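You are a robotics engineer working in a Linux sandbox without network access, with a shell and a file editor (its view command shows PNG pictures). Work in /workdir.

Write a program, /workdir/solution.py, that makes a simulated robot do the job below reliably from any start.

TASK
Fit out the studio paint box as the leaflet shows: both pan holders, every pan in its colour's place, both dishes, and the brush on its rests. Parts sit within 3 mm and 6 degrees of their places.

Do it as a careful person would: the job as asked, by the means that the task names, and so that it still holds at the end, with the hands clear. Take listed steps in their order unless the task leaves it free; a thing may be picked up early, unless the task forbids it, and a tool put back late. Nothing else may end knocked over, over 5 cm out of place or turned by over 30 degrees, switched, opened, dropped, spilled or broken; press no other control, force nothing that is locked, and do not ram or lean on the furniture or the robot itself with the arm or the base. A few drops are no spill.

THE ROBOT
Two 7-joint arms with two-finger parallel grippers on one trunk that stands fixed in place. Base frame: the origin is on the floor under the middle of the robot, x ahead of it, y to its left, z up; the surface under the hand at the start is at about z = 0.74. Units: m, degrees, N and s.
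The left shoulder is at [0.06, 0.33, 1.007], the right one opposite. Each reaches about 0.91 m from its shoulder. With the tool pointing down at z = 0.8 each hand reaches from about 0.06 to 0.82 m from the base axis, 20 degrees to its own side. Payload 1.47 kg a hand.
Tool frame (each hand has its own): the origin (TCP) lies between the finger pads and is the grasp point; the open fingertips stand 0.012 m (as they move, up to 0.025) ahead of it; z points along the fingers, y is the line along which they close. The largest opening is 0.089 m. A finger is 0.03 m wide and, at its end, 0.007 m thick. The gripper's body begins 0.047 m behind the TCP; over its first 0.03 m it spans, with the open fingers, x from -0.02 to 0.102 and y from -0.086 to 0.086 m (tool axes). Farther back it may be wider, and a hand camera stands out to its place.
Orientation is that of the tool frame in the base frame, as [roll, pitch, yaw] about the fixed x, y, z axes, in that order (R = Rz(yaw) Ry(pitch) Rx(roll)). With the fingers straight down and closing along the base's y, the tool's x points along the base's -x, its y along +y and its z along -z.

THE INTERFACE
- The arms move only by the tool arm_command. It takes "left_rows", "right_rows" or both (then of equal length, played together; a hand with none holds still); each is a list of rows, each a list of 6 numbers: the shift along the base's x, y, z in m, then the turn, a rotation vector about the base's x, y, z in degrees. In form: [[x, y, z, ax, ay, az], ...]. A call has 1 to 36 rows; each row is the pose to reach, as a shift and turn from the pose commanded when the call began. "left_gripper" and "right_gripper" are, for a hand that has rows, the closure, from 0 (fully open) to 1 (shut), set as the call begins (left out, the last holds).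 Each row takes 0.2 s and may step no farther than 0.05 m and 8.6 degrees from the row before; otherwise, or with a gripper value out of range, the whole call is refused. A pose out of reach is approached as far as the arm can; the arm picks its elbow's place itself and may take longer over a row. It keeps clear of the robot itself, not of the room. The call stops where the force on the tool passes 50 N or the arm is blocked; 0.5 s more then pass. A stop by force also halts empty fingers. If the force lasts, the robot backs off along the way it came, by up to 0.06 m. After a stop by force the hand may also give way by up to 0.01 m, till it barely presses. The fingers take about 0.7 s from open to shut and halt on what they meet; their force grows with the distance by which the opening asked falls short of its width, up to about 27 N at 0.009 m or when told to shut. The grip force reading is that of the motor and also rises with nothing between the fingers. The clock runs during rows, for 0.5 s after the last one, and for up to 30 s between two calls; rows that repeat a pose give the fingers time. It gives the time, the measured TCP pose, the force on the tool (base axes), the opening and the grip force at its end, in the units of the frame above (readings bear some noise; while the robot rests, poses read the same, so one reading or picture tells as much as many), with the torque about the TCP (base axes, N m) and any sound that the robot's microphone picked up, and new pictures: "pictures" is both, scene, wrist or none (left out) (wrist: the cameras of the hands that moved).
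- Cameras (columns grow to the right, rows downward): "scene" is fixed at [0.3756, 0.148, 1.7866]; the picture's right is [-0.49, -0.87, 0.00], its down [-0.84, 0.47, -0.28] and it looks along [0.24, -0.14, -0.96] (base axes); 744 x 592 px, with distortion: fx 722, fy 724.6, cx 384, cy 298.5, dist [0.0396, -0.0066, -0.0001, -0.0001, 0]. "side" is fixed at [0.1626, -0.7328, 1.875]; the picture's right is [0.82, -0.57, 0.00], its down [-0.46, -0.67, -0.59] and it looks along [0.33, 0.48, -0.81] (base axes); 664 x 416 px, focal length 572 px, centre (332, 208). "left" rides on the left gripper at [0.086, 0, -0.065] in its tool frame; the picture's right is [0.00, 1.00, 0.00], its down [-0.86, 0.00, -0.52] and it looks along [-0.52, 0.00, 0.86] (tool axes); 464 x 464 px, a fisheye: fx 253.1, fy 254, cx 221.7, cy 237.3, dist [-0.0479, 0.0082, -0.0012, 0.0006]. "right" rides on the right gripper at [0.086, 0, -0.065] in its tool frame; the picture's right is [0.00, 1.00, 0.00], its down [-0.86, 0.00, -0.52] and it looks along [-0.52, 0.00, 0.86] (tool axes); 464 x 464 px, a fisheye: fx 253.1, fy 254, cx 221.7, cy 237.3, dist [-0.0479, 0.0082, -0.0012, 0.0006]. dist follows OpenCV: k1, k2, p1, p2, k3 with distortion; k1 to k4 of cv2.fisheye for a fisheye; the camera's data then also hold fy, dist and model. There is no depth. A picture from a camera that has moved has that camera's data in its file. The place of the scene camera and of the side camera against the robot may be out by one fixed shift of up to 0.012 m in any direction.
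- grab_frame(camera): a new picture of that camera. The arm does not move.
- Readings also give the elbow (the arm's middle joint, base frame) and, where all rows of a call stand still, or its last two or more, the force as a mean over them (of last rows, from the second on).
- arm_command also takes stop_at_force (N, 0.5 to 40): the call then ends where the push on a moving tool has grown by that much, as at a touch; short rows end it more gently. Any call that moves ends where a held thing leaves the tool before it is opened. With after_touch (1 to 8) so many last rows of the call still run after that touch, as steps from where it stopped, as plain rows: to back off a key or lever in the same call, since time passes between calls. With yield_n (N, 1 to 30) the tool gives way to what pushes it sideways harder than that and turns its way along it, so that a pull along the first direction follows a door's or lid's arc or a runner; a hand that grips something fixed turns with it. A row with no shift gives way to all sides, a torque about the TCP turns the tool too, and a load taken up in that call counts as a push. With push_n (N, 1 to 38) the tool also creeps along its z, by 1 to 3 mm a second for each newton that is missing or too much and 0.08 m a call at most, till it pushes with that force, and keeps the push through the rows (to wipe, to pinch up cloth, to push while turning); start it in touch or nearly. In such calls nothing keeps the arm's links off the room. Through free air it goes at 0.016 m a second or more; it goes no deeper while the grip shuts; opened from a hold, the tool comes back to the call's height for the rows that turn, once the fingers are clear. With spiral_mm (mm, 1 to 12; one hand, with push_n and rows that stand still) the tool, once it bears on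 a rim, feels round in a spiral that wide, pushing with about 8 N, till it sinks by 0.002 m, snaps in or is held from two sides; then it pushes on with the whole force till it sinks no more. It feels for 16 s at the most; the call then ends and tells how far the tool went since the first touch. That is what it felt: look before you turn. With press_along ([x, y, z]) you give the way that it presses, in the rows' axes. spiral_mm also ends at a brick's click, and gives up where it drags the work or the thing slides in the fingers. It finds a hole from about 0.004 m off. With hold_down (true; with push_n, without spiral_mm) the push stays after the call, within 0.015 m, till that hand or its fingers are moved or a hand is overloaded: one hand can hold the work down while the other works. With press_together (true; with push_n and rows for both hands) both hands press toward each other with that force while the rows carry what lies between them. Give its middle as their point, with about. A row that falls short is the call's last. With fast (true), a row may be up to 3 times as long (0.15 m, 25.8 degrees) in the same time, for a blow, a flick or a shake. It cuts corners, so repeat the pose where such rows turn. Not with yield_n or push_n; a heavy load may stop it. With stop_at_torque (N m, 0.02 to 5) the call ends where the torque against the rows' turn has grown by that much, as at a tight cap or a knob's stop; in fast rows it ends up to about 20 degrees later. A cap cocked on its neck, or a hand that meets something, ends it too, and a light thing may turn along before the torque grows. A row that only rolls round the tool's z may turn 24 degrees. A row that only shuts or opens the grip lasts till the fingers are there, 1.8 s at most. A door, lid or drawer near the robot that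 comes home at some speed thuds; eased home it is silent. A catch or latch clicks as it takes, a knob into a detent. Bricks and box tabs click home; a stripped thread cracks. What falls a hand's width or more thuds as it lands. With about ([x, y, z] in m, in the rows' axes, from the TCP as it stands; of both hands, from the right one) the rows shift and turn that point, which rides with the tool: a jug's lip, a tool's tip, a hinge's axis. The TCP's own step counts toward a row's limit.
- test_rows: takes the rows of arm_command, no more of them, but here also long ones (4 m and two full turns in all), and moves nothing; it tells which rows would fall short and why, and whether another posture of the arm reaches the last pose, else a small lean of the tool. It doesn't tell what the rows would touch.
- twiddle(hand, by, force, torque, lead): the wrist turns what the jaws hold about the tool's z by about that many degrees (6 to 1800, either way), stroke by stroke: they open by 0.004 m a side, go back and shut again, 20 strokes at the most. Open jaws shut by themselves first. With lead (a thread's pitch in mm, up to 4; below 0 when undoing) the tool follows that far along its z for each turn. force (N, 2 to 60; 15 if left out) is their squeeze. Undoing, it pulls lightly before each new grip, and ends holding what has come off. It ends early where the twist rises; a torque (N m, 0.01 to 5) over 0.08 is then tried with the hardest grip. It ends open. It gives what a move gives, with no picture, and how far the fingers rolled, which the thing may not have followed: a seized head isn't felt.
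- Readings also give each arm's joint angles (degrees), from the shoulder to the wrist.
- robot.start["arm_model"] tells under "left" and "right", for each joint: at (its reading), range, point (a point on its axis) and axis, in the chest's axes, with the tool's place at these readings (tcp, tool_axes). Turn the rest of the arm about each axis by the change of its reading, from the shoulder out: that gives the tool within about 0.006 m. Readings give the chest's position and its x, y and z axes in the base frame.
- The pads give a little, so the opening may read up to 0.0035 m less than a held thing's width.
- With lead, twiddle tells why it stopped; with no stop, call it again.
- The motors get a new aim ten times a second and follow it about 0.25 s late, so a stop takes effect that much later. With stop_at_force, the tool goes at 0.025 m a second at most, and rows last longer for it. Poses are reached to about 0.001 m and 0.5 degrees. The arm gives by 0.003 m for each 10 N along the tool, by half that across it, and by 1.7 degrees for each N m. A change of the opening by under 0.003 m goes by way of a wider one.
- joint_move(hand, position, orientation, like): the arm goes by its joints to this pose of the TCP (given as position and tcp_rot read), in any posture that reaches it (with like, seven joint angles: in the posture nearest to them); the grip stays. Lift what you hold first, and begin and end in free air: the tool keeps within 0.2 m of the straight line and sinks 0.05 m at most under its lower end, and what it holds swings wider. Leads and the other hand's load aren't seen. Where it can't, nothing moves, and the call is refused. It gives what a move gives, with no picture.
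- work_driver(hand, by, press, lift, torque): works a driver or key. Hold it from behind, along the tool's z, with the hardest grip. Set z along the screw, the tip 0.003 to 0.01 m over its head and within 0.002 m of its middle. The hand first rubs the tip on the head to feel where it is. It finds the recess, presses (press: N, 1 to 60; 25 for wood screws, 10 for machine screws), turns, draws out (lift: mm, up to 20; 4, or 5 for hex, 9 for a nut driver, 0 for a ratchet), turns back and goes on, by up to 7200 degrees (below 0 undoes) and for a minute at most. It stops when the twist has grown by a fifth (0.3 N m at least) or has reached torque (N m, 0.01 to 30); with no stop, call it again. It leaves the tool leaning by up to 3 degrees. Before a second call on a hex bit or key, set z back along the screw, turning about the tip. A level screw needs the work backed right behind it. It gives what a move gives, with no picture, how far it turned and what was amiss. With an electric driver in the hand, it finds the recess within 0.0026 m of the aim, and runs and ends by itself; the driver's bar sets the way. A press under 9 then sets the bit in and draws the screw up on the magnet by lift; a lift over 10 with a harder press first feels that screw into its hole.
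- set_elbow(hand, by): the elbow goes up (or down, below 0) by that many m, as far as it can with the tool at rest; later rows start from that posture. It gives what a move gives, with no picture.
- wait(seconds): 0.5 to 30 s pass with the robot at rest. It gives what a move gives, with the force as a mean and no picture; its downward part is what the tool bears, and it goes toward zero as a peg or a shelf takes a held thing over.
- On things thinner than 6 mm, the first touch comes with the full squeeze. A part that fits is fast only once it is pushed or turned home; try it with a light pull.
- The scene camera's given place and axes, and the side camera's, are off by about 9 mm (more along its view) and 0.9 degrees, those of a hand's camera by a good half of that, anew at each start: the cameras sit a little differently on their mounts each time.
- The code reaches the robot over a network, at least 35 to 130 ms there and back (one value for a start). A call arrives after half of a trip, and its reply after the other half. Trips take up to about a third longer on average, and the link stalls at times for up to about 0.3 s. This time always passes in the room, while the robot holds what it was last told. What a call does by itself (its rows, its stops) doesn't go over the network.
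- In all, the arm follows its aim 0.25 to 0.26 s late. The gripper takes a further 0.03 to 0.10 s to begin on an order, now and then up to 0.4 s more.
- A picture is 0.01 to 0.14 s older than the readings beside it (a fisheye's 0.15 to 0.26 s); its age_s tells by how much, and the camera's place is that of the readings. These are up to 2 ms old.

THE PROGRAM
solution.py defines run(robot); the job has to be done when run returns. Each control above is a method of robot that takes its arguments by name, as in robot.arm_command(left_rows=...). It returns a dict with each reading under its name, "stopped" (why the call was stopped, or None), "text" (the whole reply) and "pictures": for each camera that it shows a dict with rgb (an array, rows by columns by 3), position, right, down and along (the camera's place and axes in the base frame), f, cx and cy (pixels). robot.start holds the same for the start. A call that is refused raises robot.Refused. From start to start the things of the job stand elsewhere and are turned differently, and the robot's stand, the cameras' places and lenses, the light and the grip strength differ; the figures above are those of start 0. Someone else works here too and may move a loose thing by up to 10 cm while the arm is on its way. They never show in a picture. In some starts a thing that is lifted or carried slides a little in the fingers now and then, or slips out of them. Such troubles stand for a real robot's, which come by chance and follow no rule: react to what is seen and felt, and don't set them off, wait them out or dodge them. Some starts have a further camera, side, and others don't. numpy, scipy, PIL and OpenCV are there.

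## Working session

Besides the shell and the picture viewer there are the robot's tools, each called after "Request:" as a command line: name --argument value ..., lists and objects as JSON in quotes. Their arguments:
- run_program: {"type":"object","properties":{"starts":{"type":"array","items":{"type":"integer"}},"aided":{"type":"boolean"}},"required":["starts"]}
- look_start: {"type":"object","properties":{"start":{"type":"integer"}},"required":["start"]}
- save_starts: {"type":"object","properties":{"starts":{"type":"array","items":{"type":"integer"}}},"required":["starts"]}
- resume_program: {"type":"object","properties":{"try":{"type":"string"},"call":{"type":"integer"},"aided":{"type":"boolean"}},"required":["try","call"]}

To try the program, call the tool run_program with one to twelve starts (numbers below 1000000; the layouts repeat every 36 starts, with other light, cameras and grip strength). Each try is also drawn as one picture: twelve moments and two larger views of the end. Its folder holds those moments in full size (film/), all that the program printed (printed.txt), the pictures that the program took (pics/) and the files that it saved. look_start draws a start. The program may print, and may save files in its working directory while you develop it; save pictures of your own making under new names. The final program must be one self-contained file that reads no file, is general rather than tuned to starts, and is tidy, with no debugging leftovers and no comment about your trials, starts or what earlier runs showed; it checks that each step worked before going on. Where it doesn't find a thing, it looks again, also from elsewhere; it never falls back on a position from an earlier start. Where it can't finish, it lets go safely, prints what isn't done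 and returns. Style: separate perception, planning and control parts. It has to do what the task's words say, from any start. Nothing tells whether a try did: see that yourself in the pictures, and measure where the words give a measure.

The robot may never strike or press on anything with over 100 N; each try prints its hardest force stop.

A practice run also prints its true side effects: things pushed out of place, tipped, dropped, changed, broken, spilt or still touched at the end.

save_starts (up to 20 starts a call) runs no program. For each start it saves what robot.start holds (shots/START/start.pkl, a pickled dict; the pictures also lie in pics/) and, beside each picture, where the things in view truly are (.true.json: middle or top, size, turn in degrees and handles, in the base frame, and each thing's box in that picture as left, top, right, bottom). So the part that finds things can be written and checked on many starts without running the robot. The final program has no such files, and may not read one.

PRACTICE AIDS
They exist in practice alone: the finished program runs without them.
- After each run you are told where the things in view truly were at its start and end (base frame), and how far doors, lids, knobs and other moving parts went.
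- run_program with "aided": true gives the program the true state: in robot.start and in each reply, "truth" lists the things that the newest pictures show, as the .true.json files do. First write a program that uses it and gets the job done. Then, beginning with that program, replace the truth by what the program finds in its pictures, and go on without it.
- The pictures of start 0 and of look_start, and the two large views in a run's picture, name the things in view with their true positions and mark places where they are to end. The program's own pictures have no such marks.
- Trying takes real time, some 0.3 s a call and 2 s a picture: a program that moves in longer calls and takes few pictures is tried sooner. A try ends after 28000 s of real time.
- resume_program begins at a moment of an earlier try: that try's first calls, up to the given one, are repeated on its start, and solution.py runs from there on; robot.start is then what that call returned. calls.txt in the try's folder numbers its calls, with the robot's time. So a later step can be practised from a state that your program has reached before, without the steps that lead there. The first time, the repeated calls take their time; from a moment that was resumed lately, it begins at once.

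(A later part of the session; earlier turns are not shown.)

```bash
cd /workdir; cat src/28_scene.py src/30_reach.py
```

```text
# ----------------------------------------------------------------------------------------------
# Perception: the scene as a whole
# ----------------------------------------------------------------------------------------------

def refit(thing, pictures, moves, cover, contents=()):
    """A thing's pose in these pictures, if it is within a few mm of where it was, and how well they show it.

    The edges of its `contents` stand in for those that they hide.
    """
    if not pictures:
        return thing.frame, 0.0
    if thing.shape not in PANS:
        edges = Edges.join(thing.shape.edges, *[c.shape.edges.at(inverse(thing.frame) @ c.frame) for c in contents])
        return fit(edges, thing.frame, pictures, moves, (5, 3, 2), cover)
    rough, fine = (PanScore(pictures, thing.position, slack, bool(thing.seat)) for slack in (1 * MM, 0.3 * MM))
    frames, _ = rough.climb(thing.shape, thing.frame[None], 1 * MM, 3, moves, rounds=3, count=60)
    frames, scores = fine.climb(thing.shape, frames, 0.5 * MM, 2, moves, rounds=4, count=60)
    by_paint, share = fit(thing.shape.edges, frames[0], pictures, moves, (2.5, 1.5), cover)
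    return by_paint if share > 0.45 and lean_of(thing.frame) < 60 else frames[0], scores[0]


def stands_proud(thing, quality, pictures, cover):
    """Whether the pictures show a part clearly better with an edge on the rim of its hollow than lying in it."""
    leans = [(0, 0, 0), (9, 0, 0), (-9, 0, 0), (0, 12, 0), (0, -12, 0)]
    guesses = above(thing.frame, 2 * MM) @ pose(turn=leans if thing.shape in PANS else leans[:1])
    frame, rating = max((refit(replace(thing, frame=guess), pictures, FREE, cover) for guess in guesses),
                        key=lambda match: match[1])
    body = thing.shape.solids[0]
    rise = (body.at(frame).corners() - body.at(thing.frame).corners())[..., 2].max()
    note("proud", thing.shape.name, rise / MM, rating - quality, inverse(thing.frame) @ frame)
    return rise > 3.3 * MM and rating > quality + 0.11


def ground(table):
    return Solids.spanning((-500, 2000, -2000, 2000, -40, 0)).at(level(0, 0, table))


def solids_of(things):
    return Solids.join([thing.solids for thing in things])


class Scene:
    """What is on the table and where, and which part is meant for which place."""

    SEEN, SURE = 0.3, 0.55

    def __init__(self, box, leaflet, paints):
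        self.box, self.leaflet, self.paints = box, leaflet, paints
        self.table = box.position[2] - BOX.size[2]
        self.mats, self.stands, self.parts, self.clutter = [], [], [], Solids()
        self.misses = []

    def _bearers(self):
        return [self.box] + self.mats + [part for part in self.fitted() if part.shape in HOLDERS]

    def _things(self):
        return [self.box, self.leaflet] + self.mats + self.stands + self.parts

    def floors(self):
        """The surfaces on which a part may lie flat."""
        return Solids.join([ground(self.table)] + [thing.solids[0] for thing in self._bearers()])

    def obstacles(self, without=None):
        """Everything that stands on those surfaces."""
        bearers = self._bearers()
        return Solids.join([self.clutter] + [thing.solids[1:] if thing in bearers else thing.solids
                                             for thing in self._things() if thing is not without])

    def _kit(self):
        """The box with what sits in it, the surfaces that have hollows being as low as those."""
        bearers = self._bearers()
        return Solids.join([Solids.join([thing.solids[0].at(pose(-HOLLOW * UP)), thing.solids[1:]])
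                            if thing in bearers else thing.solids for thing in [self.box] + self.fitted()])

    def _surroundings(self):
        """What a loose pan may rest against, other than its like."""
        things = [self.leaflet] + self.mats + self.stands + [part for part in self.loose() if part.shape not in PANS]
        return Solids.join([ground(self.table), self._kit(), solids_of(things)])

    def cover(self, without=None):
        """What may hide a thing from a camera."""
        return solids_of([self.leaflet] + [part for part in self.parts if part is not without])

    def seated(self, place):
        return next((part for part in self.parts if part.seat is place), None)

    def fitted(self):
        """The parts that sit in their places, the holders first."""
        return sorted((part for part in self.parts if part.seat), key=lambda part: part.seat.step)

    def loose(self):
        return [part for part in self.parts if not part.seat]

    def empty_places(self):
        return [place for place in PLACES if not self.seated(place)]

    def base_of(self, place):
        """The thing that takes the part for this place."""
        return place.within and self.seated(place.within) or self.box

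    def target(self, place):
        base = self.base_of(place)
        return base.frame @ (place.frame if base is self.box else inverse(place.within.frame) @ place.frame)

    def lies_at(self, part, place):
        return np.linalg.norm(part.position - origin(self.target(place))) < 8 * MM

    def doubtful(self, part):
        """Whether a part needs a closer look before it is gripped."""
        plain = part.shape in PANS and part.upright and part.quality > self.SURE and not self._missed(part)
        plain = plain and not np.isfinite(self.box.solids.top(part.position)[0])
        return not (part.inspected or plain)

    def _missed(self, part):
        return any(np.linalg.norm(part.position - miss) < 4 * MM for miss in self.misses)

    def _misfit(self, part, place):
        """Below 0 if this part may be the one for this place."""
        misfit = 0.2 - part.quality + 0.05 * np.linalg.norm(part.position - origin(self.target(place)))
        if part.shape not in PANS:
            return misfit
        apart = 0.1 if part.tint is None else tint_distance(part.tint[None], self.paints[part.shape])[0, place.pocket]
        if lean_of(part.frame) > 60:
            apart = 0.4 * min(apart, 0.25)
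        return misfit + 3 * apart if apart < 0.14 else 1.0

    def choice(self):
        """The loose part that is meant for each empty place."""
        places, parts = self.empty_places(), self.loose()
        misfits = np.array([[self._misfit(part, place) if part.shape is place.shape else 1.0 for part in parts]
                            for place in places]).reshape(len(places), len(parts))
        pairs = zip(*linear_sum_assignment(np.minimum(misfits, 0)))
        return {places[i]: parts[j] for i, j in pairs if misfits[i, j] < 0}

    def blockers(self, place, part):
        """The other loose parts that lie on or right beside a place."""
        return [other for other in self.loose() if other is not part
                and other.solids.clearance(place.shape.solids, self.target(place)) < 10 * MM]

    def neighbours(self, part):
        """The other loose parts that may keep the hand from a part."""
        return [other for other in self.loose()
                if other is not part and other.solids.distances(part.position).min() < 60 * MM]

    def _shift(self, thing, frame):
        """Give a thing a new pose; the box and what sits in it move as one."""
        kit, motion = [self.box] + self.fitted(), frame @ inverse(thing.frame)
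        for moved in kit if thing in kit else [thing]:
            moved.frame = motion @ moved.frame

    def track(self, thing, picture, hidden=Solids()):
        """Bring a thing's place up to date from one close picture; false if it isn't there."""
        pans = [part for part in self.fitted() if thing.seat and part.seat.within is thing.seat]
        frame, quality = refit(thing, [picture], SLIDING, Solids.join([self.cover(thing), hidden]), pans)
        note("track", thing, frame, quality)
        if quality < self.SEEN or np.linalg.norm(origin(frame) - thing.position) > 5 * MM:
            return False
        if thing.shape is BRUSH:  # One view along the brush tells little of where its ends are.
            frame = frame @ pose([-(inverse(thing.frame) @ frame)[0, 3], 0, 0])
        self._shift(thing, frame)
        return True

    def sight(self, part, picture):
        """Track a part before it is gripped. If it was missed here before and then found again, it is only hidden."""
        if self.track(part, picture) or self._missed(part):
            return True
        self.misses.append(part.position)
        return False

    def confirm(self, part, place, pictures, closely=False):
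        """Whether these pictures show the part sitting in this place; it is marked accordingly.

        Only close pictures from several sides tell whether it is all the way down.
        """
        target, cover = self.target(place), self.cover(part)
        top = pose([0, 0, part.shape.size[2] / 2])
        views = best_pictures(pictures, origin(target @ top), 5)
        frame, quality = refit(Thing(part.shape, target, seat=place), views, SLIDING, cover)
        offset, tint = inverse(target) @ frame, part.tint
        sits = (quality > self.SEEN and np.linalg.norm(origin(offset)) < 2.3 * MM
                and abs(wrap(yaw_of(offset), part.shape.period)) < 6)
        if sits and part.shape in PANS:
            tint = colour_at(origin(frame @ top), views)
            sits = tint_distance(tint[None], self.paints[part.shape])[0, place.pocket] < 0.16
            note("tint", place.name, tint_distance(tint[None], self.paints[part.shape])[0].round(2))
        if sits and closely and len(views) > 1:
            sits = not stands_proud(Thing(part.shape, frame, seat=place), quality, views, cover)
        note("confirm", place.name, sits, len(views), offset, quality)
        if sits:
            part.seat, part.frame, part.tint = place, frame, tint
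        else:
            part.unseat()
        return sits

    def check_kit(self, pictures, closely=False):
        """Find the box again, and confirm all that sat in it; closely, also that no two colours are mixed up."""
        self._follow_box(pictures)
        for part in self.fitted():
            self.confirm(part, part.seat, pictures, closely)
        for shape in PANS if closely else ():
            pans = [part for part in self.fitted() if part.shape is shape]
            tints = np.reshape([pan.tint for pan in pans], (-1, 3))
            apart = tint_distance(tints, self.paints[shape][[pan.seat.pocket for pan in pans]])
            rows, columns = linear_sum_assignment(apart)
            if np.trace(apart) > apart[rows, columns].sum() + 0.06:
                for row in rows[rows != columns]:
                    pans[row].unseat()

    def match_again(self, part, pictures):
        """Put what close pictures show of a part in its stead."""
        self.parts.remove(part)
        floors = self.floors()
        if part.shape in PANS:
            found = match_pan(part.position, pictures, floors, self._kit(), self._surroundings(), part)
        elif part.shape is DISH:
            found = match_dish(part.position, pictures, floors)
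        else:
            found = match_long_thing(part.shape, level(*part.position[:2], self.table, yaw_of(part.frame)), pictures)
        note("again", part, found)
        if found.quality > self.SEEN:
            self.parts.append(replace(found, inspected=True))

    def update(self, pictures, thorough=False):
        """Find everything anew in an overview; a thorough search also tries what only one picture hints at."""
        self.parts = self.fitted()
        self.check_kit(pictures)
        unsure, self.parts = self.loose(), self.fitted()
        self.mats = find_mats(pictures, self.table)
        self._find_long_parts(pictures)
        self._find_small_parts(pictures, 1 if thorough else 2)
        chosen = list(self.choice().values())
        self.parts = [part for part in self.parts if part.seat or part in chosen or part.quality > 0.47]
        self.parts += [part for part in unsure if solids_of(self.loose()).distances(part.position).min(initial=1) > 0]
        self.clutter = find_clutter(pictures, self.table, solids_of(self._things()))

    def _follow_box(self, pictures):
        """Find the box again; what sits in it goes with it."""
        frame, quality = refit(self.box, best_pictures(pictures, self.box.position, 8), SLIDING, self.cover())
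        note("box", self.box, frame, quality)
        if quality < 0.5 and (box := find_box(pictures, self.table)):
            views = best_pictures(pictures, box.position, 8)
            for guess in box.frame @ spin(2, np.array([0, 180])):
                cover = solids_of(self.fitted()).at(guess @ inverse(self.box.frame))
                frame, quality = max((frame, quality), fit(BOX.edges, guess, views, SLIDING, (8, 5, 3, 2), cover),
                                     key=lambda match: match[1])
        self._shift(self.box, frame)

    def _find_long_parts(self, pictures):
        """The holders and the brush, and the stands on which they were laid out."""
        known = solids_of([self.leaflet] + self.parts)
        for shapes, hue in ((HOLDERS, "holder"), ((BRUSH,), "brush")):
            missing = [shape for shape in shapes if all(part.shape is not shape for part in self.parts)]
            self.parts += find_long_things(missing, hue, pictures, self.table, known) if missing else []
        cradles = [Thing(CRADLE, part.frame @ pose([0, 0, -11 * MM])) for part in self.loose()
                   if part.shape is BRUSH and part.position[2] - self.floors().top(part.position)[0] > 8 * MM]
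        self.stands = cradles or [stand for stand in self.stands if stand.shape is CRADLE]
        if not any(part.shape in HOLDERS for part in self.loose()):
            known = solids_of([self.leaflet, self.box] + self.parts + self.stands)
            self.stands += find_long_things([STRIP, STRIP], "strip", pictures, self.table, known)

    def _find_small_parts(self, pictures, votes):
        floors = self.floors()
        cover = solids_of([self.leaflet] + self.parts)
        patches = [even_patches(picture, floors, cover) for picture in pictures]
        missing = sum(place.shape is DISH for place in self.empty_places())
        if missing:
            dishes = [match_dish(spot, pictures, floors) for spot in agreed_spots(patches, (500, 2600), 16 * MM, 1)]
            self.parts += apart_from_each_other([dish for dish in dishes if dish.quality > 0.42])[:missing]
        spots = agreed_spots(patches, (25, 560), 9 * MM, votes)
        taken = solids_of(self.fitted() + [part for part in self.loose() if part.shape is DISH])
        for on_parts in (False, True):
            if any(place.shape in PANS and place not in self.choice() for place in self.empty_places()):
                self._find_pans([spot for spot in spots if np.isfinite(taken.top(spot)[0]) == on_parts], pictures)

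    def _find_pans(self, spots, pictures):
        floors, kit, solids, pans = self.floors(), self._kit(), self._surroundings(), []
        for spot in spots:
            if not np.isfinite(solids_of([pan for pan in pans if pan.quality > 0.5]).top(spot)[0]):
                pans.append(match_pan(spot, pictures, floors, kit, solids))
        self.parts += apart_from_each_other([pan for pan in pans if pan.quality > self.SEEN])


def apart_from_each_other(things):
    """The best matches first, without those that lie inside a better one."""
    kept = []
    for thing in sorted(things, key=lambda thing: -thing.quality):
        if solids_of(kept).distances(thing.position).min(initial=1) > 4 * MM:
            kept.append(thing)
    return kept


# ----------------------------------------------------------------------------------------------
# Planning: what the arms can reach
# ----------------------------------------------------------------------------------------------

def tool_pose(position, yaw, tilt=0.0):
    """Fingers down; yaw 0 has the camera on the robot's side, and a tilt over 0 raises it."""
    return pose(position) @ spin(2, yaw) @ spin(1, 180.0 + np.asarray(tilt))


class Reach:
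    """One arm with its elbow up: which tool poses suit it, and how it turns between them."""

    STRETCH_MARGIN = 10 * MM
    NEAREST_WRIST = 0.2
    LEAST_BEND = 14.0
    MOST_TWIST = 138.0
    TRUNK_MARGIN = 0.19
    MOST_CROSSING = 0.28

    def __init__(self, model, chest):
        points, axes = np.array(model["point"]) + chest, np.array(model["axis"])
        along = np.array(model["tool_axes"])[2]
        self.shoulder, self.outward = points[1], np.sign(points[1, 1])
        self.upper = np.linalg.norm(points[3] - points[1])
        self.fore = np.linalg.norm(points[5] - points[3])
        self.skew = np.arccos(abs(unit(points[5] - points[3]) @ axes[4]))
        to_tool = model["tcp"] + chest - points[5]
        self.length = to_tool @ along
        self.offset = np.linalg.norm(to_tool - self.length * along)
        self.signs = np.sign(axes[0][2]), -np.sign(axes[6] @ along)

    def bearing(self, position):
        d = position - self.shoulder
        return np.degrees(np.arctan2(d[..., 1], d[..., 0]))

    def posture(self, tools):
        """The wrist's place and distance from the shoulder, its bend, and the last joint's twist."""
        along = tools[..., :3, 2]
        back = origin(tools) - self.length * along
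        forearm = unit((origin(tools) - self.shoulder) * [1, 1, 0]) + UP * 0.5
        for _ in range(5):
            outward = unit(forearm - along * dot(forearm, along)[..., None])
            wrist = back - self.offset * outward
            d = wrist - self.shoulder
            span = np.linalg.norm(d, axis=-1)
            cosine = (span ** 2 + self.fore ** 2 - self.upper ** 2) / (2 * span * self.fore)
            slope = np.arcsin(d[..., 2] / span) - np.arccos(np.clip(cosine, -1, 1)) - self.skew
            forearm = unit(d * [1, 1, 0]) * np.cos(slope)[..., None] + UP * np.sin(slope)[..., None]
        bend = np.degrees(np.arccos(np.clip(dot(forearm, along), -1, 1)))
        upward = unit(d * [1, 1, 0]) * -np.sin(slope)[..., None] + UP * np.cos(slope)[..., None]
        bend = np.where(dot(along, upward) < 0, bend, -bend)
        x = tools[..., :3, 0]
        twist = np.degrees(np.arctan2(dot(np.cross(x, outward), along), dot(x, outward)))
        return wrist, span, bend, twist

    def slack(self, tools):
        """How far poses keep from each of the arm's limits; 1 is ample."""
        wrist, span, bend, twist = self.posture(tools)
        return np.stack([(self.upper + self.fore - self.STRETCH_MARGIN - span) / 0.015,
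                         (span - self.NEAREST_WRIST) / 0.04,
                         (bend - self.LEAST_BEND) / 12,
                         (self.MOST_TWIST - np.abs(twist)) / 30,
                         (wrist[..., 2] - tools[..., 2, 3] - 0.07) / 0.04,
                         (tools[..., 0, 3] - self.TRUNK_MARGIN) / 0.04,
                         (tools[..., 1, 3] * self.outward + self.MOST_CROSSING) / 0.05])

    def strain(self, tools):
        """0 for an easy pose, about 1 near a limit, and infinite where the margin to one is used up."""
        slack = self.slack(tools)
        strain = np.sum(np.maximum(1 - slack, 0) ** 2 + 8 * np.maximum(-slack, 0), 0)
        return np.where(slack.min(0) < -0.4, np.inf, strain)

    def _coordinates(self, tool):
        tilt = turn_between(-UP, tool[:3, 2])
        yaw = yaw_of(pose(turn=-tilt) @ tool)
        return np.r_[origin(tool), tilt, wrap(yaw - self.bearing(origin(tool)))]

    def between(self, start, goal):
        """Closely spaced poses on a straight line, turning the way that the last joint allows."""
        a, b = self._coordinates(start), self._coordinates(goal)
        count = 2 + int(max(np.linalg.norm(b[:3] - a[:3]) / 0.008, np.abs(b[3:] - a[3:]).max() / 3))
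        c = np.linspace(a, b, count)
        yaw = c[:, 6] + self.bearing(c[:, :3]) + 180
        return nudge(tool_pose(c[:, :3], yaw), turn=c[:, 3:6])

    def joints_like(self, tool):
        """Rough joint angles of the elbow-up posture at a pose."""
        _, _, bend, twist = self.posture(tool)
        return [float(v) for v in (self.signs[0] * self.bearing(origin(tool)), 0, 0, 110, 0, bend,
                                   self.signs[1] * twist)]
```

```bash
cd /workdir; cat src/32_grips.py src/34_plan.py src/40_control.py
```

```text
# ----------------------------------------------------------------------------------------------
# Planning: grips
# ----------------------------------------------------------------------------------------------

@dataclass
class Handling:
    """How a shape may be held (mm and degrees).

    The fingers close along its y axis turned by one of `jaws`, and lean about that line by one of
    `pitches`. Their tips pass its middle by one of `depths`, one of `offsets` aside. `area` is the
    contact that makes a firm hold, of which a grip needs the share `least`. A `skew` is a turn away
    from square that the pads undo in closing.
    """
    jaws: tuple
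    pitches: range
    offsets: range
    depths: tuple
    area: float
    least: float = 0.35
    skews: tuple = ()
    rolls: tuple = (0,)


PAN_HANDLING = Handling((0, 90), range(0, 360, 6), range(-12, 13, 3), (-6, -4.5, -3, -1.5, 0, 1.5, 3), 80,
                        skews=tuple(skew for a in (12, -12, 24, -24, 36, -36) for skew in ((0, 0, a), (a * 0.7, 0, 0))))
HOLDER_HANDLING = Handling((0,), range(1), range(-24, 25, 8), (-0.7, 0, 1, 2.5, 4), 140, least=0.6,
                           skews=tuple((roll, 0, 0) for roll in (4, -4, 8, -8, 12, -12)))
HANDLING = {FULL_PAN: PAN_HANDLING, HALF_PAN: PAN_HANDLING, FULL_HOLDER: HOLDER_HANDLING, HALF_HOLDER: HOLDER_HANDLING,
            DISH: Handling((0,), range(-30, 31, 10), range(1), (-5, -2, 1), 330),
            BRUSH: Handling((0, 180), range(-20, 21, 10), range(-2, 3, 2), (2.5, 4, 6), 270,
                            rolls=(0, 10, -10, 20, -20, 30, -30))}


def symmetries(shape):
    """The turns that leave a shape as it was."""
    yaw, roll = grid(np.arange(0, 360, max(shape.period, 15)), HANDLING[shape].rolls)
    return spin(2, yaw) @ spin(0, roll)


@dataclass(eq=False)
class Grips:
    """Grips of one width: the tool's poses in the shape's frame as it shuts and as it holds, and their costs."""
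    width: float
    opening: float
    square: bool
    picks: np.ndarray
    holds: np.ndarray
    costs: np.ndarray

    @property
    def release(self):
        return self.width + 6 * MM


@functools.cache
def grips_for(shape):
    """All sets of grips for a shape, the better ones first."""
    way, sets = HANDLING[shape], []
    pitch, offset, depth = grid(way.pitches, way.offsets, way.depths)
    lean, tip = spin(1, 180.0 + pitch), pose(np.c_[offset, 0 * offset, depth] * MM)
    for jaw in way.jaws:
        length, width, height = np.abs(spin(2, jaw)[:3, :3]) @ shape.size
        u, w = grid((np.arange(40) - 19.5) / 40 * length, (np.arange(20) - 9.5) / 20 * height)
        face = transform(inverse(lean @ tip), np.c_[u, 0 * u, w])
        beside, tool = np.abs(face[..., 0]) < PAD_HALF_WIDTH, lean @ tip @ pose([0, 0, -tip_reach(width)])
        for skew in ((0, 0, 0),) + way.skews:
            covered = beside & (face[..., 2] < -np.radians(abs(skew[0])) * width / 2)
            firmness = covered.mean(1) * length * height / MM ** 2 / way.area
            lever = np.abs(covered @ u) / np.maximum(covered.sum(1), 1)
            costs = (0.1 + 3 * np.maximum(1 - firmness, 0) ** 2 + (lever / (12 * MM)) ** 2 + (offset / 30) ** 2
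                     + depth / 100 + any(skew) * (1 + np.abs(skew) @ [0.12, 0, 0.07]))
            span, firm = np.abs(pose(turn=skew)[1, :3]) @ [length, width, height], firmness > way.least
            picks, holds = spin(2, jaw) @ pose(turn=skew) @ tool[firm], spin(2, jaw) @ tool[firm]
            sets += [Grips(width, span + spare, not any(skew), picks, holds, costs[firm] + extra)
                     for spare, extra in ((14 * MM, 0), (6 * MM, 0.6)) if firm.any()]
    return sorted(sets, key=lambda grips: grips.costs.min())


def squared(held, hold):
    """A part's pose in the tool frame once the pads have lined it up as in `hold`, and centred it."""
    across = held[:3, :3] @ hold[:3, 1]
    return nudge(held, [0, -held[1, 3], 0], turn_between(across, np.array([0.0, 1.0, 0.0])))


# ----------------------------------------------------------------------------------------------
# Planning: transfers, routes and viewpoints
# ----------------------------------------------------------------------------------------------

def padded_hand(opening, widest=None):
    return Solids.join([finger_solids(opening, widest), HAND_BODY.grown(4 * MM), HAND_CAMERA.grown(4 * MM)])


@dataclass
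class Transfer:
    """One pick and place. `pick` and `hold` are tool poses in the part's frame.

    `goal` is the part's pose when it is let go: in the frame of `place`, or of the base if there is none.
    """
    side: str
    part: Thing
    grips: Grips
    pick: np.ndarray
    hold: np.ndarray
    goal: np.ndarray
    cost: float
    place: Place = None

    def holds(self, opening):
        """Whether shut fingers that stand this far apart have the part between them."""
        if self.grips.square:
            return -3.5 * MM < opening - self.grips.width < 2.5 * MM
        return min(self.part.shape.size[:2]) - 3.5 * MM < opening < self.grips.opening


class Planner:
    """Plans for both arms among these obstacles and floors; the first floor is the table."""

    MOST_LEAN = 52.0

    def __init__(self, reaches, floors, obstacles=Solids()):
        self.reaches, self.floors = reaches, floors
        self.table = floors.corners()[0, :, 2].max()
        self.obstacles = Solids.join([floors.at(pose(-3 * MM * UP)), obstacles])

    def _crowding(self, hand, tools):
        """The cost of how close the hand comes to things on its way straight down to these poses."""
        gap = self.obstacles.clearance(hand, above(tools[:, None], np.array([0, 15 * MM, HOVER])), 3.5 * MM).min(1)
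        blocked = (gap < 0.2 * MM) | (self.floors.clearance(hand, tools, 1 * MM) < 0.7 * MM)
        return np.where(blocked, np.inf, ((3.5 * MM - gap) / (3 * MM)) ** 2)

    def _easiest(self, side, frames, costs, grips, hand):
        """For each grip, which of these poses of the part suits the arm best, and its cost."""
        reach, tools = self.reaches[side], frames[:, None] @ grips
        lean = 180 - lean_of(tools)
        lowest = (tools[..., 2, :3] @ hand.corners().reshape(-1, 3).T).min(-1) + tools[..., 2, 3]
        crossing = np.maximum(-tools[..., 1, 3] * reach.outward, 0)
        total = costs[:, None] + (lean / 35) ** 2 + (crossing / 0.25) ** 2
        able = (lean < self.MOST_LEAN) & (lowest > self.table + 0.7 * MM)
        total[~able] = np.inf
        total[able] += np.maximum(reach.strain(tools[able]), reach.strain(above(tools[able])))
        rows, columns = np.argsort(total, 0)[:4], np.arange(len(grips))
        total, tools = total[rows, columns], tools[rows, columns]
        able = np.isfinite(total)
        if able.any():
            total[able] += self._crowding(hand, tools[able])
        return rows[total.argmin(0), columns], total.min(0)

    def _transfer(self, part, goals, goal_costs, sets):
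        """The cheapest way to bring a part to one of these poses, or None."""
        turns, best = symmetries(part.shape), None
        starts = part.frame @ turns
        for grips, side in itertools.product(sets, SIDES):
            lean = (180 - lean_of(starts[:, None] @ grips.picks)).min(0)
            least = np.where(lean < self.MOST_LEAN, grips.costs + (lean / 35) ** 2, np.inf)
            order = np.argsort(least)[:np.isfinite(least).sum()]
            for batch in np.array_split(order, len(order) // 40 + 1):
                if not len(batch) or best and least[batch[0]] > best.cost - 0.05:
                    break
                start, costs = self._easiest(side, starts, np.zeros(len(starts)), grips.picks[batch],
                                             padded_hand(grips.width, grips.opening))
                costs += grips.costs[batch]
                keep = costs < (best.cost if best else np.inf)
                batch, start, costs = batch[keep], start[keep], costs[keep]
                if not len(batch):
                    continue
                goal, more = self._easiest(side, goals, goal_costs, grips.holds[batch],
                                           padded_hand(grips.width, grips.release))
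                n = np.argmin(costs + more)
                if costs[n] + more[n] < (best.cost if best else np.inf):
                    turn = turns[start[n]]
                    best = Transfer(side, part, grips, turn @ grips.picks[batch[n]], turn @ grips.holds[batch[n]],
                                    goals[goal[n]] @ inverse(turn), costs[n] + more[n])
        return best

    def to_place(self, part, place, target):
        """Straight into its place: only for a part that lies level and can be gripped squarely."""
        if not part.upright:
            return None
        goals = above(target @ symmetries(part.shape), 1.2 * MM)
        move = self._transfer(part, goals, np.zeros(len(goals)), [g for g in grips_for(part.shape) if g.square])
        return move and replace(move, goal=inverse(target) @ above(move.goal, -1.2 * MM), place=place)

    def _free_spots(self, shape, yaw):
        """Level poses on the open table that both arms reach easily, a few for each quarter turn, and their costs."""
        x, y = grid(np.arange(0.31, 0.66, 0.03), np.arange(-0.36, 0.37, 0.03))
        things = self.obstacles[1:]
        spots, costs = [], []
        for quarter in range(4):
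            frames = level(x, y, self.table, yaw + 90 * quarter)
            gap = things.clearance(shape.solids, above(frames, shape.size[2] / 2), 60 * MM)
            cost = ((60 * MM - gap) / (30 * MM)) ** 2 + ((x - 0.4) / 0.3) ** 2 + (y / 0.25) ** 2 + 0.2 * (quarter % 2)
            best = [n for n in np.argsort(cost)[:2] if gap[n] > 15 * MM]
            spots.append(frames[best])
            costs.append(cost[best])
        costs = np.concatenate(costs)
        return np.concatenate(spots), costs - costs.min(initial=np.inf)

    def aside(self, part, yaw):
        """Onto the open table, right way up if that can be done, else on any side from which it can be righted."""
        spots, spot_costs = self._free_spots(part.shape, yaw)
        pan = part.shape in PANS
        leans = [(0, 0, 0)] + [lean for a in (15, -15, 30, -30) for lean in ((a, 0, 0), (0, a, 0)) if pan]
        for lies in (LIES[:1], LIES[1:5], LIES[5:])[:3 if pan else 1]:
            spot, lie, lean, drop = grid(range(len(spots)), range(len(lies)), range(len(leans)), [1.2, 3, 5.5])
            turns = pose(turn=np.array(leans)[lean]) @ pose(turn=np.array(lies)[lie])
            goals = above(spots[spot] @ turns, depth_below(part.shape, turns) + drop * MM)
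            costs = spot_costs[spot] + (np.abs(leans).sum(1)[lean] / 35) ** 2 + ((drop - 1.2) / 5) ** 2
            move = len(goals) and self._transfer(part, goals, costs, grips_for(part.shape))
            if move:
                return move
        return None

    def resting_spot(self, move, yaw):
        """Where on the open table a held part can be set down as it is, or None."""
        shape, grips = move.part.shape, move.grips
        spots, costs = self._free_spots(shape, yaw)
        if not len(spots):
            return None
        goals = above(spots, shape.size[2] / 2 + 1.2 * MM)
        best, cost = self._easiest(move.side, goals, costs, move.hold[None], padded_hand(grips.width, grips.release))
        return goals[best[0]] if np.isfinite(cost[0]) else None

    def route(self, side, start, goal, load):
        """A path on which the arm stays within its limits and `load`, in the tool frame, stays clear."""
        reach = self.reaches[side]
        room = min(15 * MM, self.obstacles.clearance(load, np.array([start, goal])).min() - 1 * MM)
        slack = min(-0.3, reach.slack(np.array([start, goal])).min() - 0.1)

        def drawn_in(tool, lift, back):
            return nudge(tool, (lift * UP + back * unit((reach.shoulder - origin(tool)) * [1, 1, 0])) * MM)

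        detours = [[]] + [[drawn_in(start, *way), drawn_in(goal, *way)]
                          for way in ((30, 0), (50, 30), (80, 80), (120, 0), (140, 140))]
        front = np.array([0.48, 0.4 * reach.shoulder[1], self.table + 0.2])
        detours += [[stops[0], tool_pose(front, 180 + reach.bearing(front)), stops[1]] for stops in detours[1:]]
        for stops in detours:
            stops = [start] + stops + [goal]
            path = np.concatenate([reach.between(a, b) for a, b in zip(stops, stops[1:])])
            if reach.slack(path).min() > slack and self.obstacles.clearance(load, path).min() >= room:
                return path
        return None

    def viewpoint(self, side, mount, target, azimuth, slant, distance):
        """The tool pose from which a hand's camera sees a target most nearly as wished, and its cost.

        The camera is to be at this distance, `slant` degrees from straight above toward `azimuth`.
        """
        reach = self.reaches[side]
        eye = target + (spin(2, azimuth) @ spin(1, slant))[:3, 2] * distance
        turn, tilt, back = grid(np.arange(-180, 180, 15), np.arange(-24, 37, 5), [0, 0.03, 0.06, 0.1])
        eyes = eye + back[:, None] * unit((reach.shoulder - eye) * [1, 1, 0])
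        tools = tool_pose(eyes, 180 + azimuth + turn, tilt) @ pose(-origin(mount))
        sight = (tools @ mount)[:, :3, :3] @ [0, -0.26, 0.966]
        aside = np.linalg.norm(turn_between(sight, unit(target - eyes)), axis=1)
        costs = reach.strain(tools) + (aside / 16) ** 2 + np.abs(turn) / 100 + (back / 0.045) ** 2
        best = np.argsort(np.where(aside < 28, costs, np.inf))[:150]
        clear = (self.obstacles.clearance(padded_hand(OPENINGS[-2]), tools[best]) > 15 * MM) & (aside[best] < 28)
        n = best[clear.argmax()]
        return tools[n], costs[n] if clear.any() else np.inf


# ----------------------------------------------------------------------------------------------
# Control
# ----------------------------------------------------------------------------------------------

class Trouble(Exception):
    """A step did not go as planned."""


class Arm:
    """Turns paths into calls for one arm, and keeps its newest readings.

    Rows count from the commanded pose, `aim`, round which the readings scatter by a mm or so;
    so it is carried from call to call and only drawn toward them.
    """

    ROW_SHIFT = 45 * MM
    ROW_TURN = 7.7
    MOST_ROWS = 30
    TOUCH = 3.0
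    PUSH = 2.0

    def __init__(self, robot, side):
        self.robot, self.side = robot, side
        self._read(robot.start)
        self.aim = self.tool
        self.reach = Reach(robot.start["arm_model"][side], np.array(robot.start["chest position"]))
        self.camera = Camera(robot.start["pictures"][side], self.tool)

    def _read(self, reply):
        self.tool = pose(reply[self.side + "_position"])
        self.tool[:3, :3] = Rotation.from_euler("xyz", reply[self.side + "_tcp_rot"], degrees=True).as_matrix()
        self.opening = reply[self.side + "_gripper_width"]
        self.swivel = abs(reply[self.side + "_joint angles"][2])

    def _call(self, control, **arguments):
        try:
            reply = getattr(self.robot, control)(**arguments)
        except self.robot.Refused as refusal:
            raise Trouble(f"the {self.side} arm refused a move: {refusal}") from None
        self._read(reply)
        return reply

    def _command(self, tools, opening=None, **options):
        options[self.side + "_rows"] = np.hstack(step_between(self.aim, np.asarray(tools))).tolist()
        if opening is not None:
            options[self.side + "_gripper"] = closure_for(opening)
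        return self._call("arm_command", **options)

    def _settle(self, aim, share):
        """Take this as the commanded pose, drawn toward the reading by a share of their difference."""
        shift, turn = step_between(aim, self.tool)
        share = share if np.linalg.norm(shift) < 10 * MM else 1.0
        self.aim = nudge(aim, share * shift, share * turn)

    def height_over(self, tool):
        return self.tool[2, 3] - tool[2, 3]

    def _spaced(self, path, step):
        """Poses along a path, one a row, slowing down toward its end."""
        path = np.concatenate([[self.aim], path])
        shifts, turns = step_between(path[:-1], path[1:])
        rows = np.maximum(np.linalg.norm(shifts, axis=1) / step, np.linalg.norm(turns, axis=1) / self.ROW_TURN)
        along = np.r_[0, np.cumsum(rows + 1e-9)]
        ease = min(0.4, along[-1] / 3)
        marks = np.r_[np.linspace(0, along[-1] - ease, int(along[-1] - ease) + 2)[1:], along[-1]]
        leg = np.clip(np.searchsorted(along, marks) - 1, 0, len(rows) - 1)
        share = ((marks - along[leg]) / np.diff(along)[leg])[:, None]
        return nudge(path[leg], shifts[leg] * share, turns[leg] * share)

    def follow(self, path, opening=None, look=False, step=ROW_SHIFT):
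        """Go along closely spaced poses to the last one; with `look`, rest there and take a picture."""
        tools = self._spaced(path, step)
        tools = np.concatenate([tools] + [tools[-1:]] * 2 * look)
        parts = np.array_split(tools, (len(tools) - 1) // self.MOST_ROWS + 1)
        for part in parts:
            reply = self._command(part, opening, pictures="wrist" if look and part is parts[-1] else "none")
            self._settle(part[-1], 1.0 if reply["stopped"] else 0.2 * (part is parts[-1]))
            if reply["stopped"] or np.linalg.norm(origin(part[-1]) - origin(self.tool)) > 10 * MM:
                raise Trouble(f"the {self.side} hand stopped short ({reply['stopped'] or 'out of reach'})")
        return Picture(self.camera, reply["pictures"][self.side]["rgb"], self.tool, self.opening) if look else None

    def swing(self, tool):
        """Go by the joints to the elbow-up posture at this pose."""
        angles = Rotation.from_matrix(tool[:3, :3]).as_euler("xyz", degrees=True)
        self._call("joint_move", hand=self.side, position=origin(tool).tolist(), orientation=angles.tolist(),
                   like=self.reach.joints_like(tool))
        self._settle(tool, 0.5)

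    def lower(self, tool, step=8 * MM):
        """Go down to a pose on a straight line, unless something is touched first; true if it was."""
        tools = self._spaced([tool], step)
        touched = bool(self._command(tools, stop_at_force=self.TOUCH)["stopped"])
        if touched:
            tool = min(tools, key=lambda row: abs(self.height_over(row)))
            tool = above(tool, self.height_over(tool))
        self._settle(tool, 0.35)
        return touched

    def feel_down(self, tool, clear, past):
        """Go down until something is touched, gently from `clear` above a pose to `past` below it."""
        if not self.lower(above(tool, clear)):
            self.lower(above(tool, -past), step=2 * MM)

    def scrub(self, tool, width):
        """Bear down lightly and feel round a pose in a figure of eight, so that a held part finds its hollow."""
        phase = np.arange(1, 17)[:, None] / 16 * 2 * np.pi
        shifts = width * (np.sin(2 * phase) * [1, 0, 0] + np.sin(phase) * [0, 1, 0])
        tools = nudge(above(tool, self.aim[2, 3] - tool[2, 3]), shifts, 0.35 * np.sin(3 * phase) * UP)
        self._command(tools, push_n=self.PUSH, press_along=(-UP).tolist())
        self._settle(above(tool, self.height_over(tool)), 0.2)

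    def set_opening(self, opening):
        if self._command([self.aim], opening)["stopped"]:
            self.aim = self.tool
```

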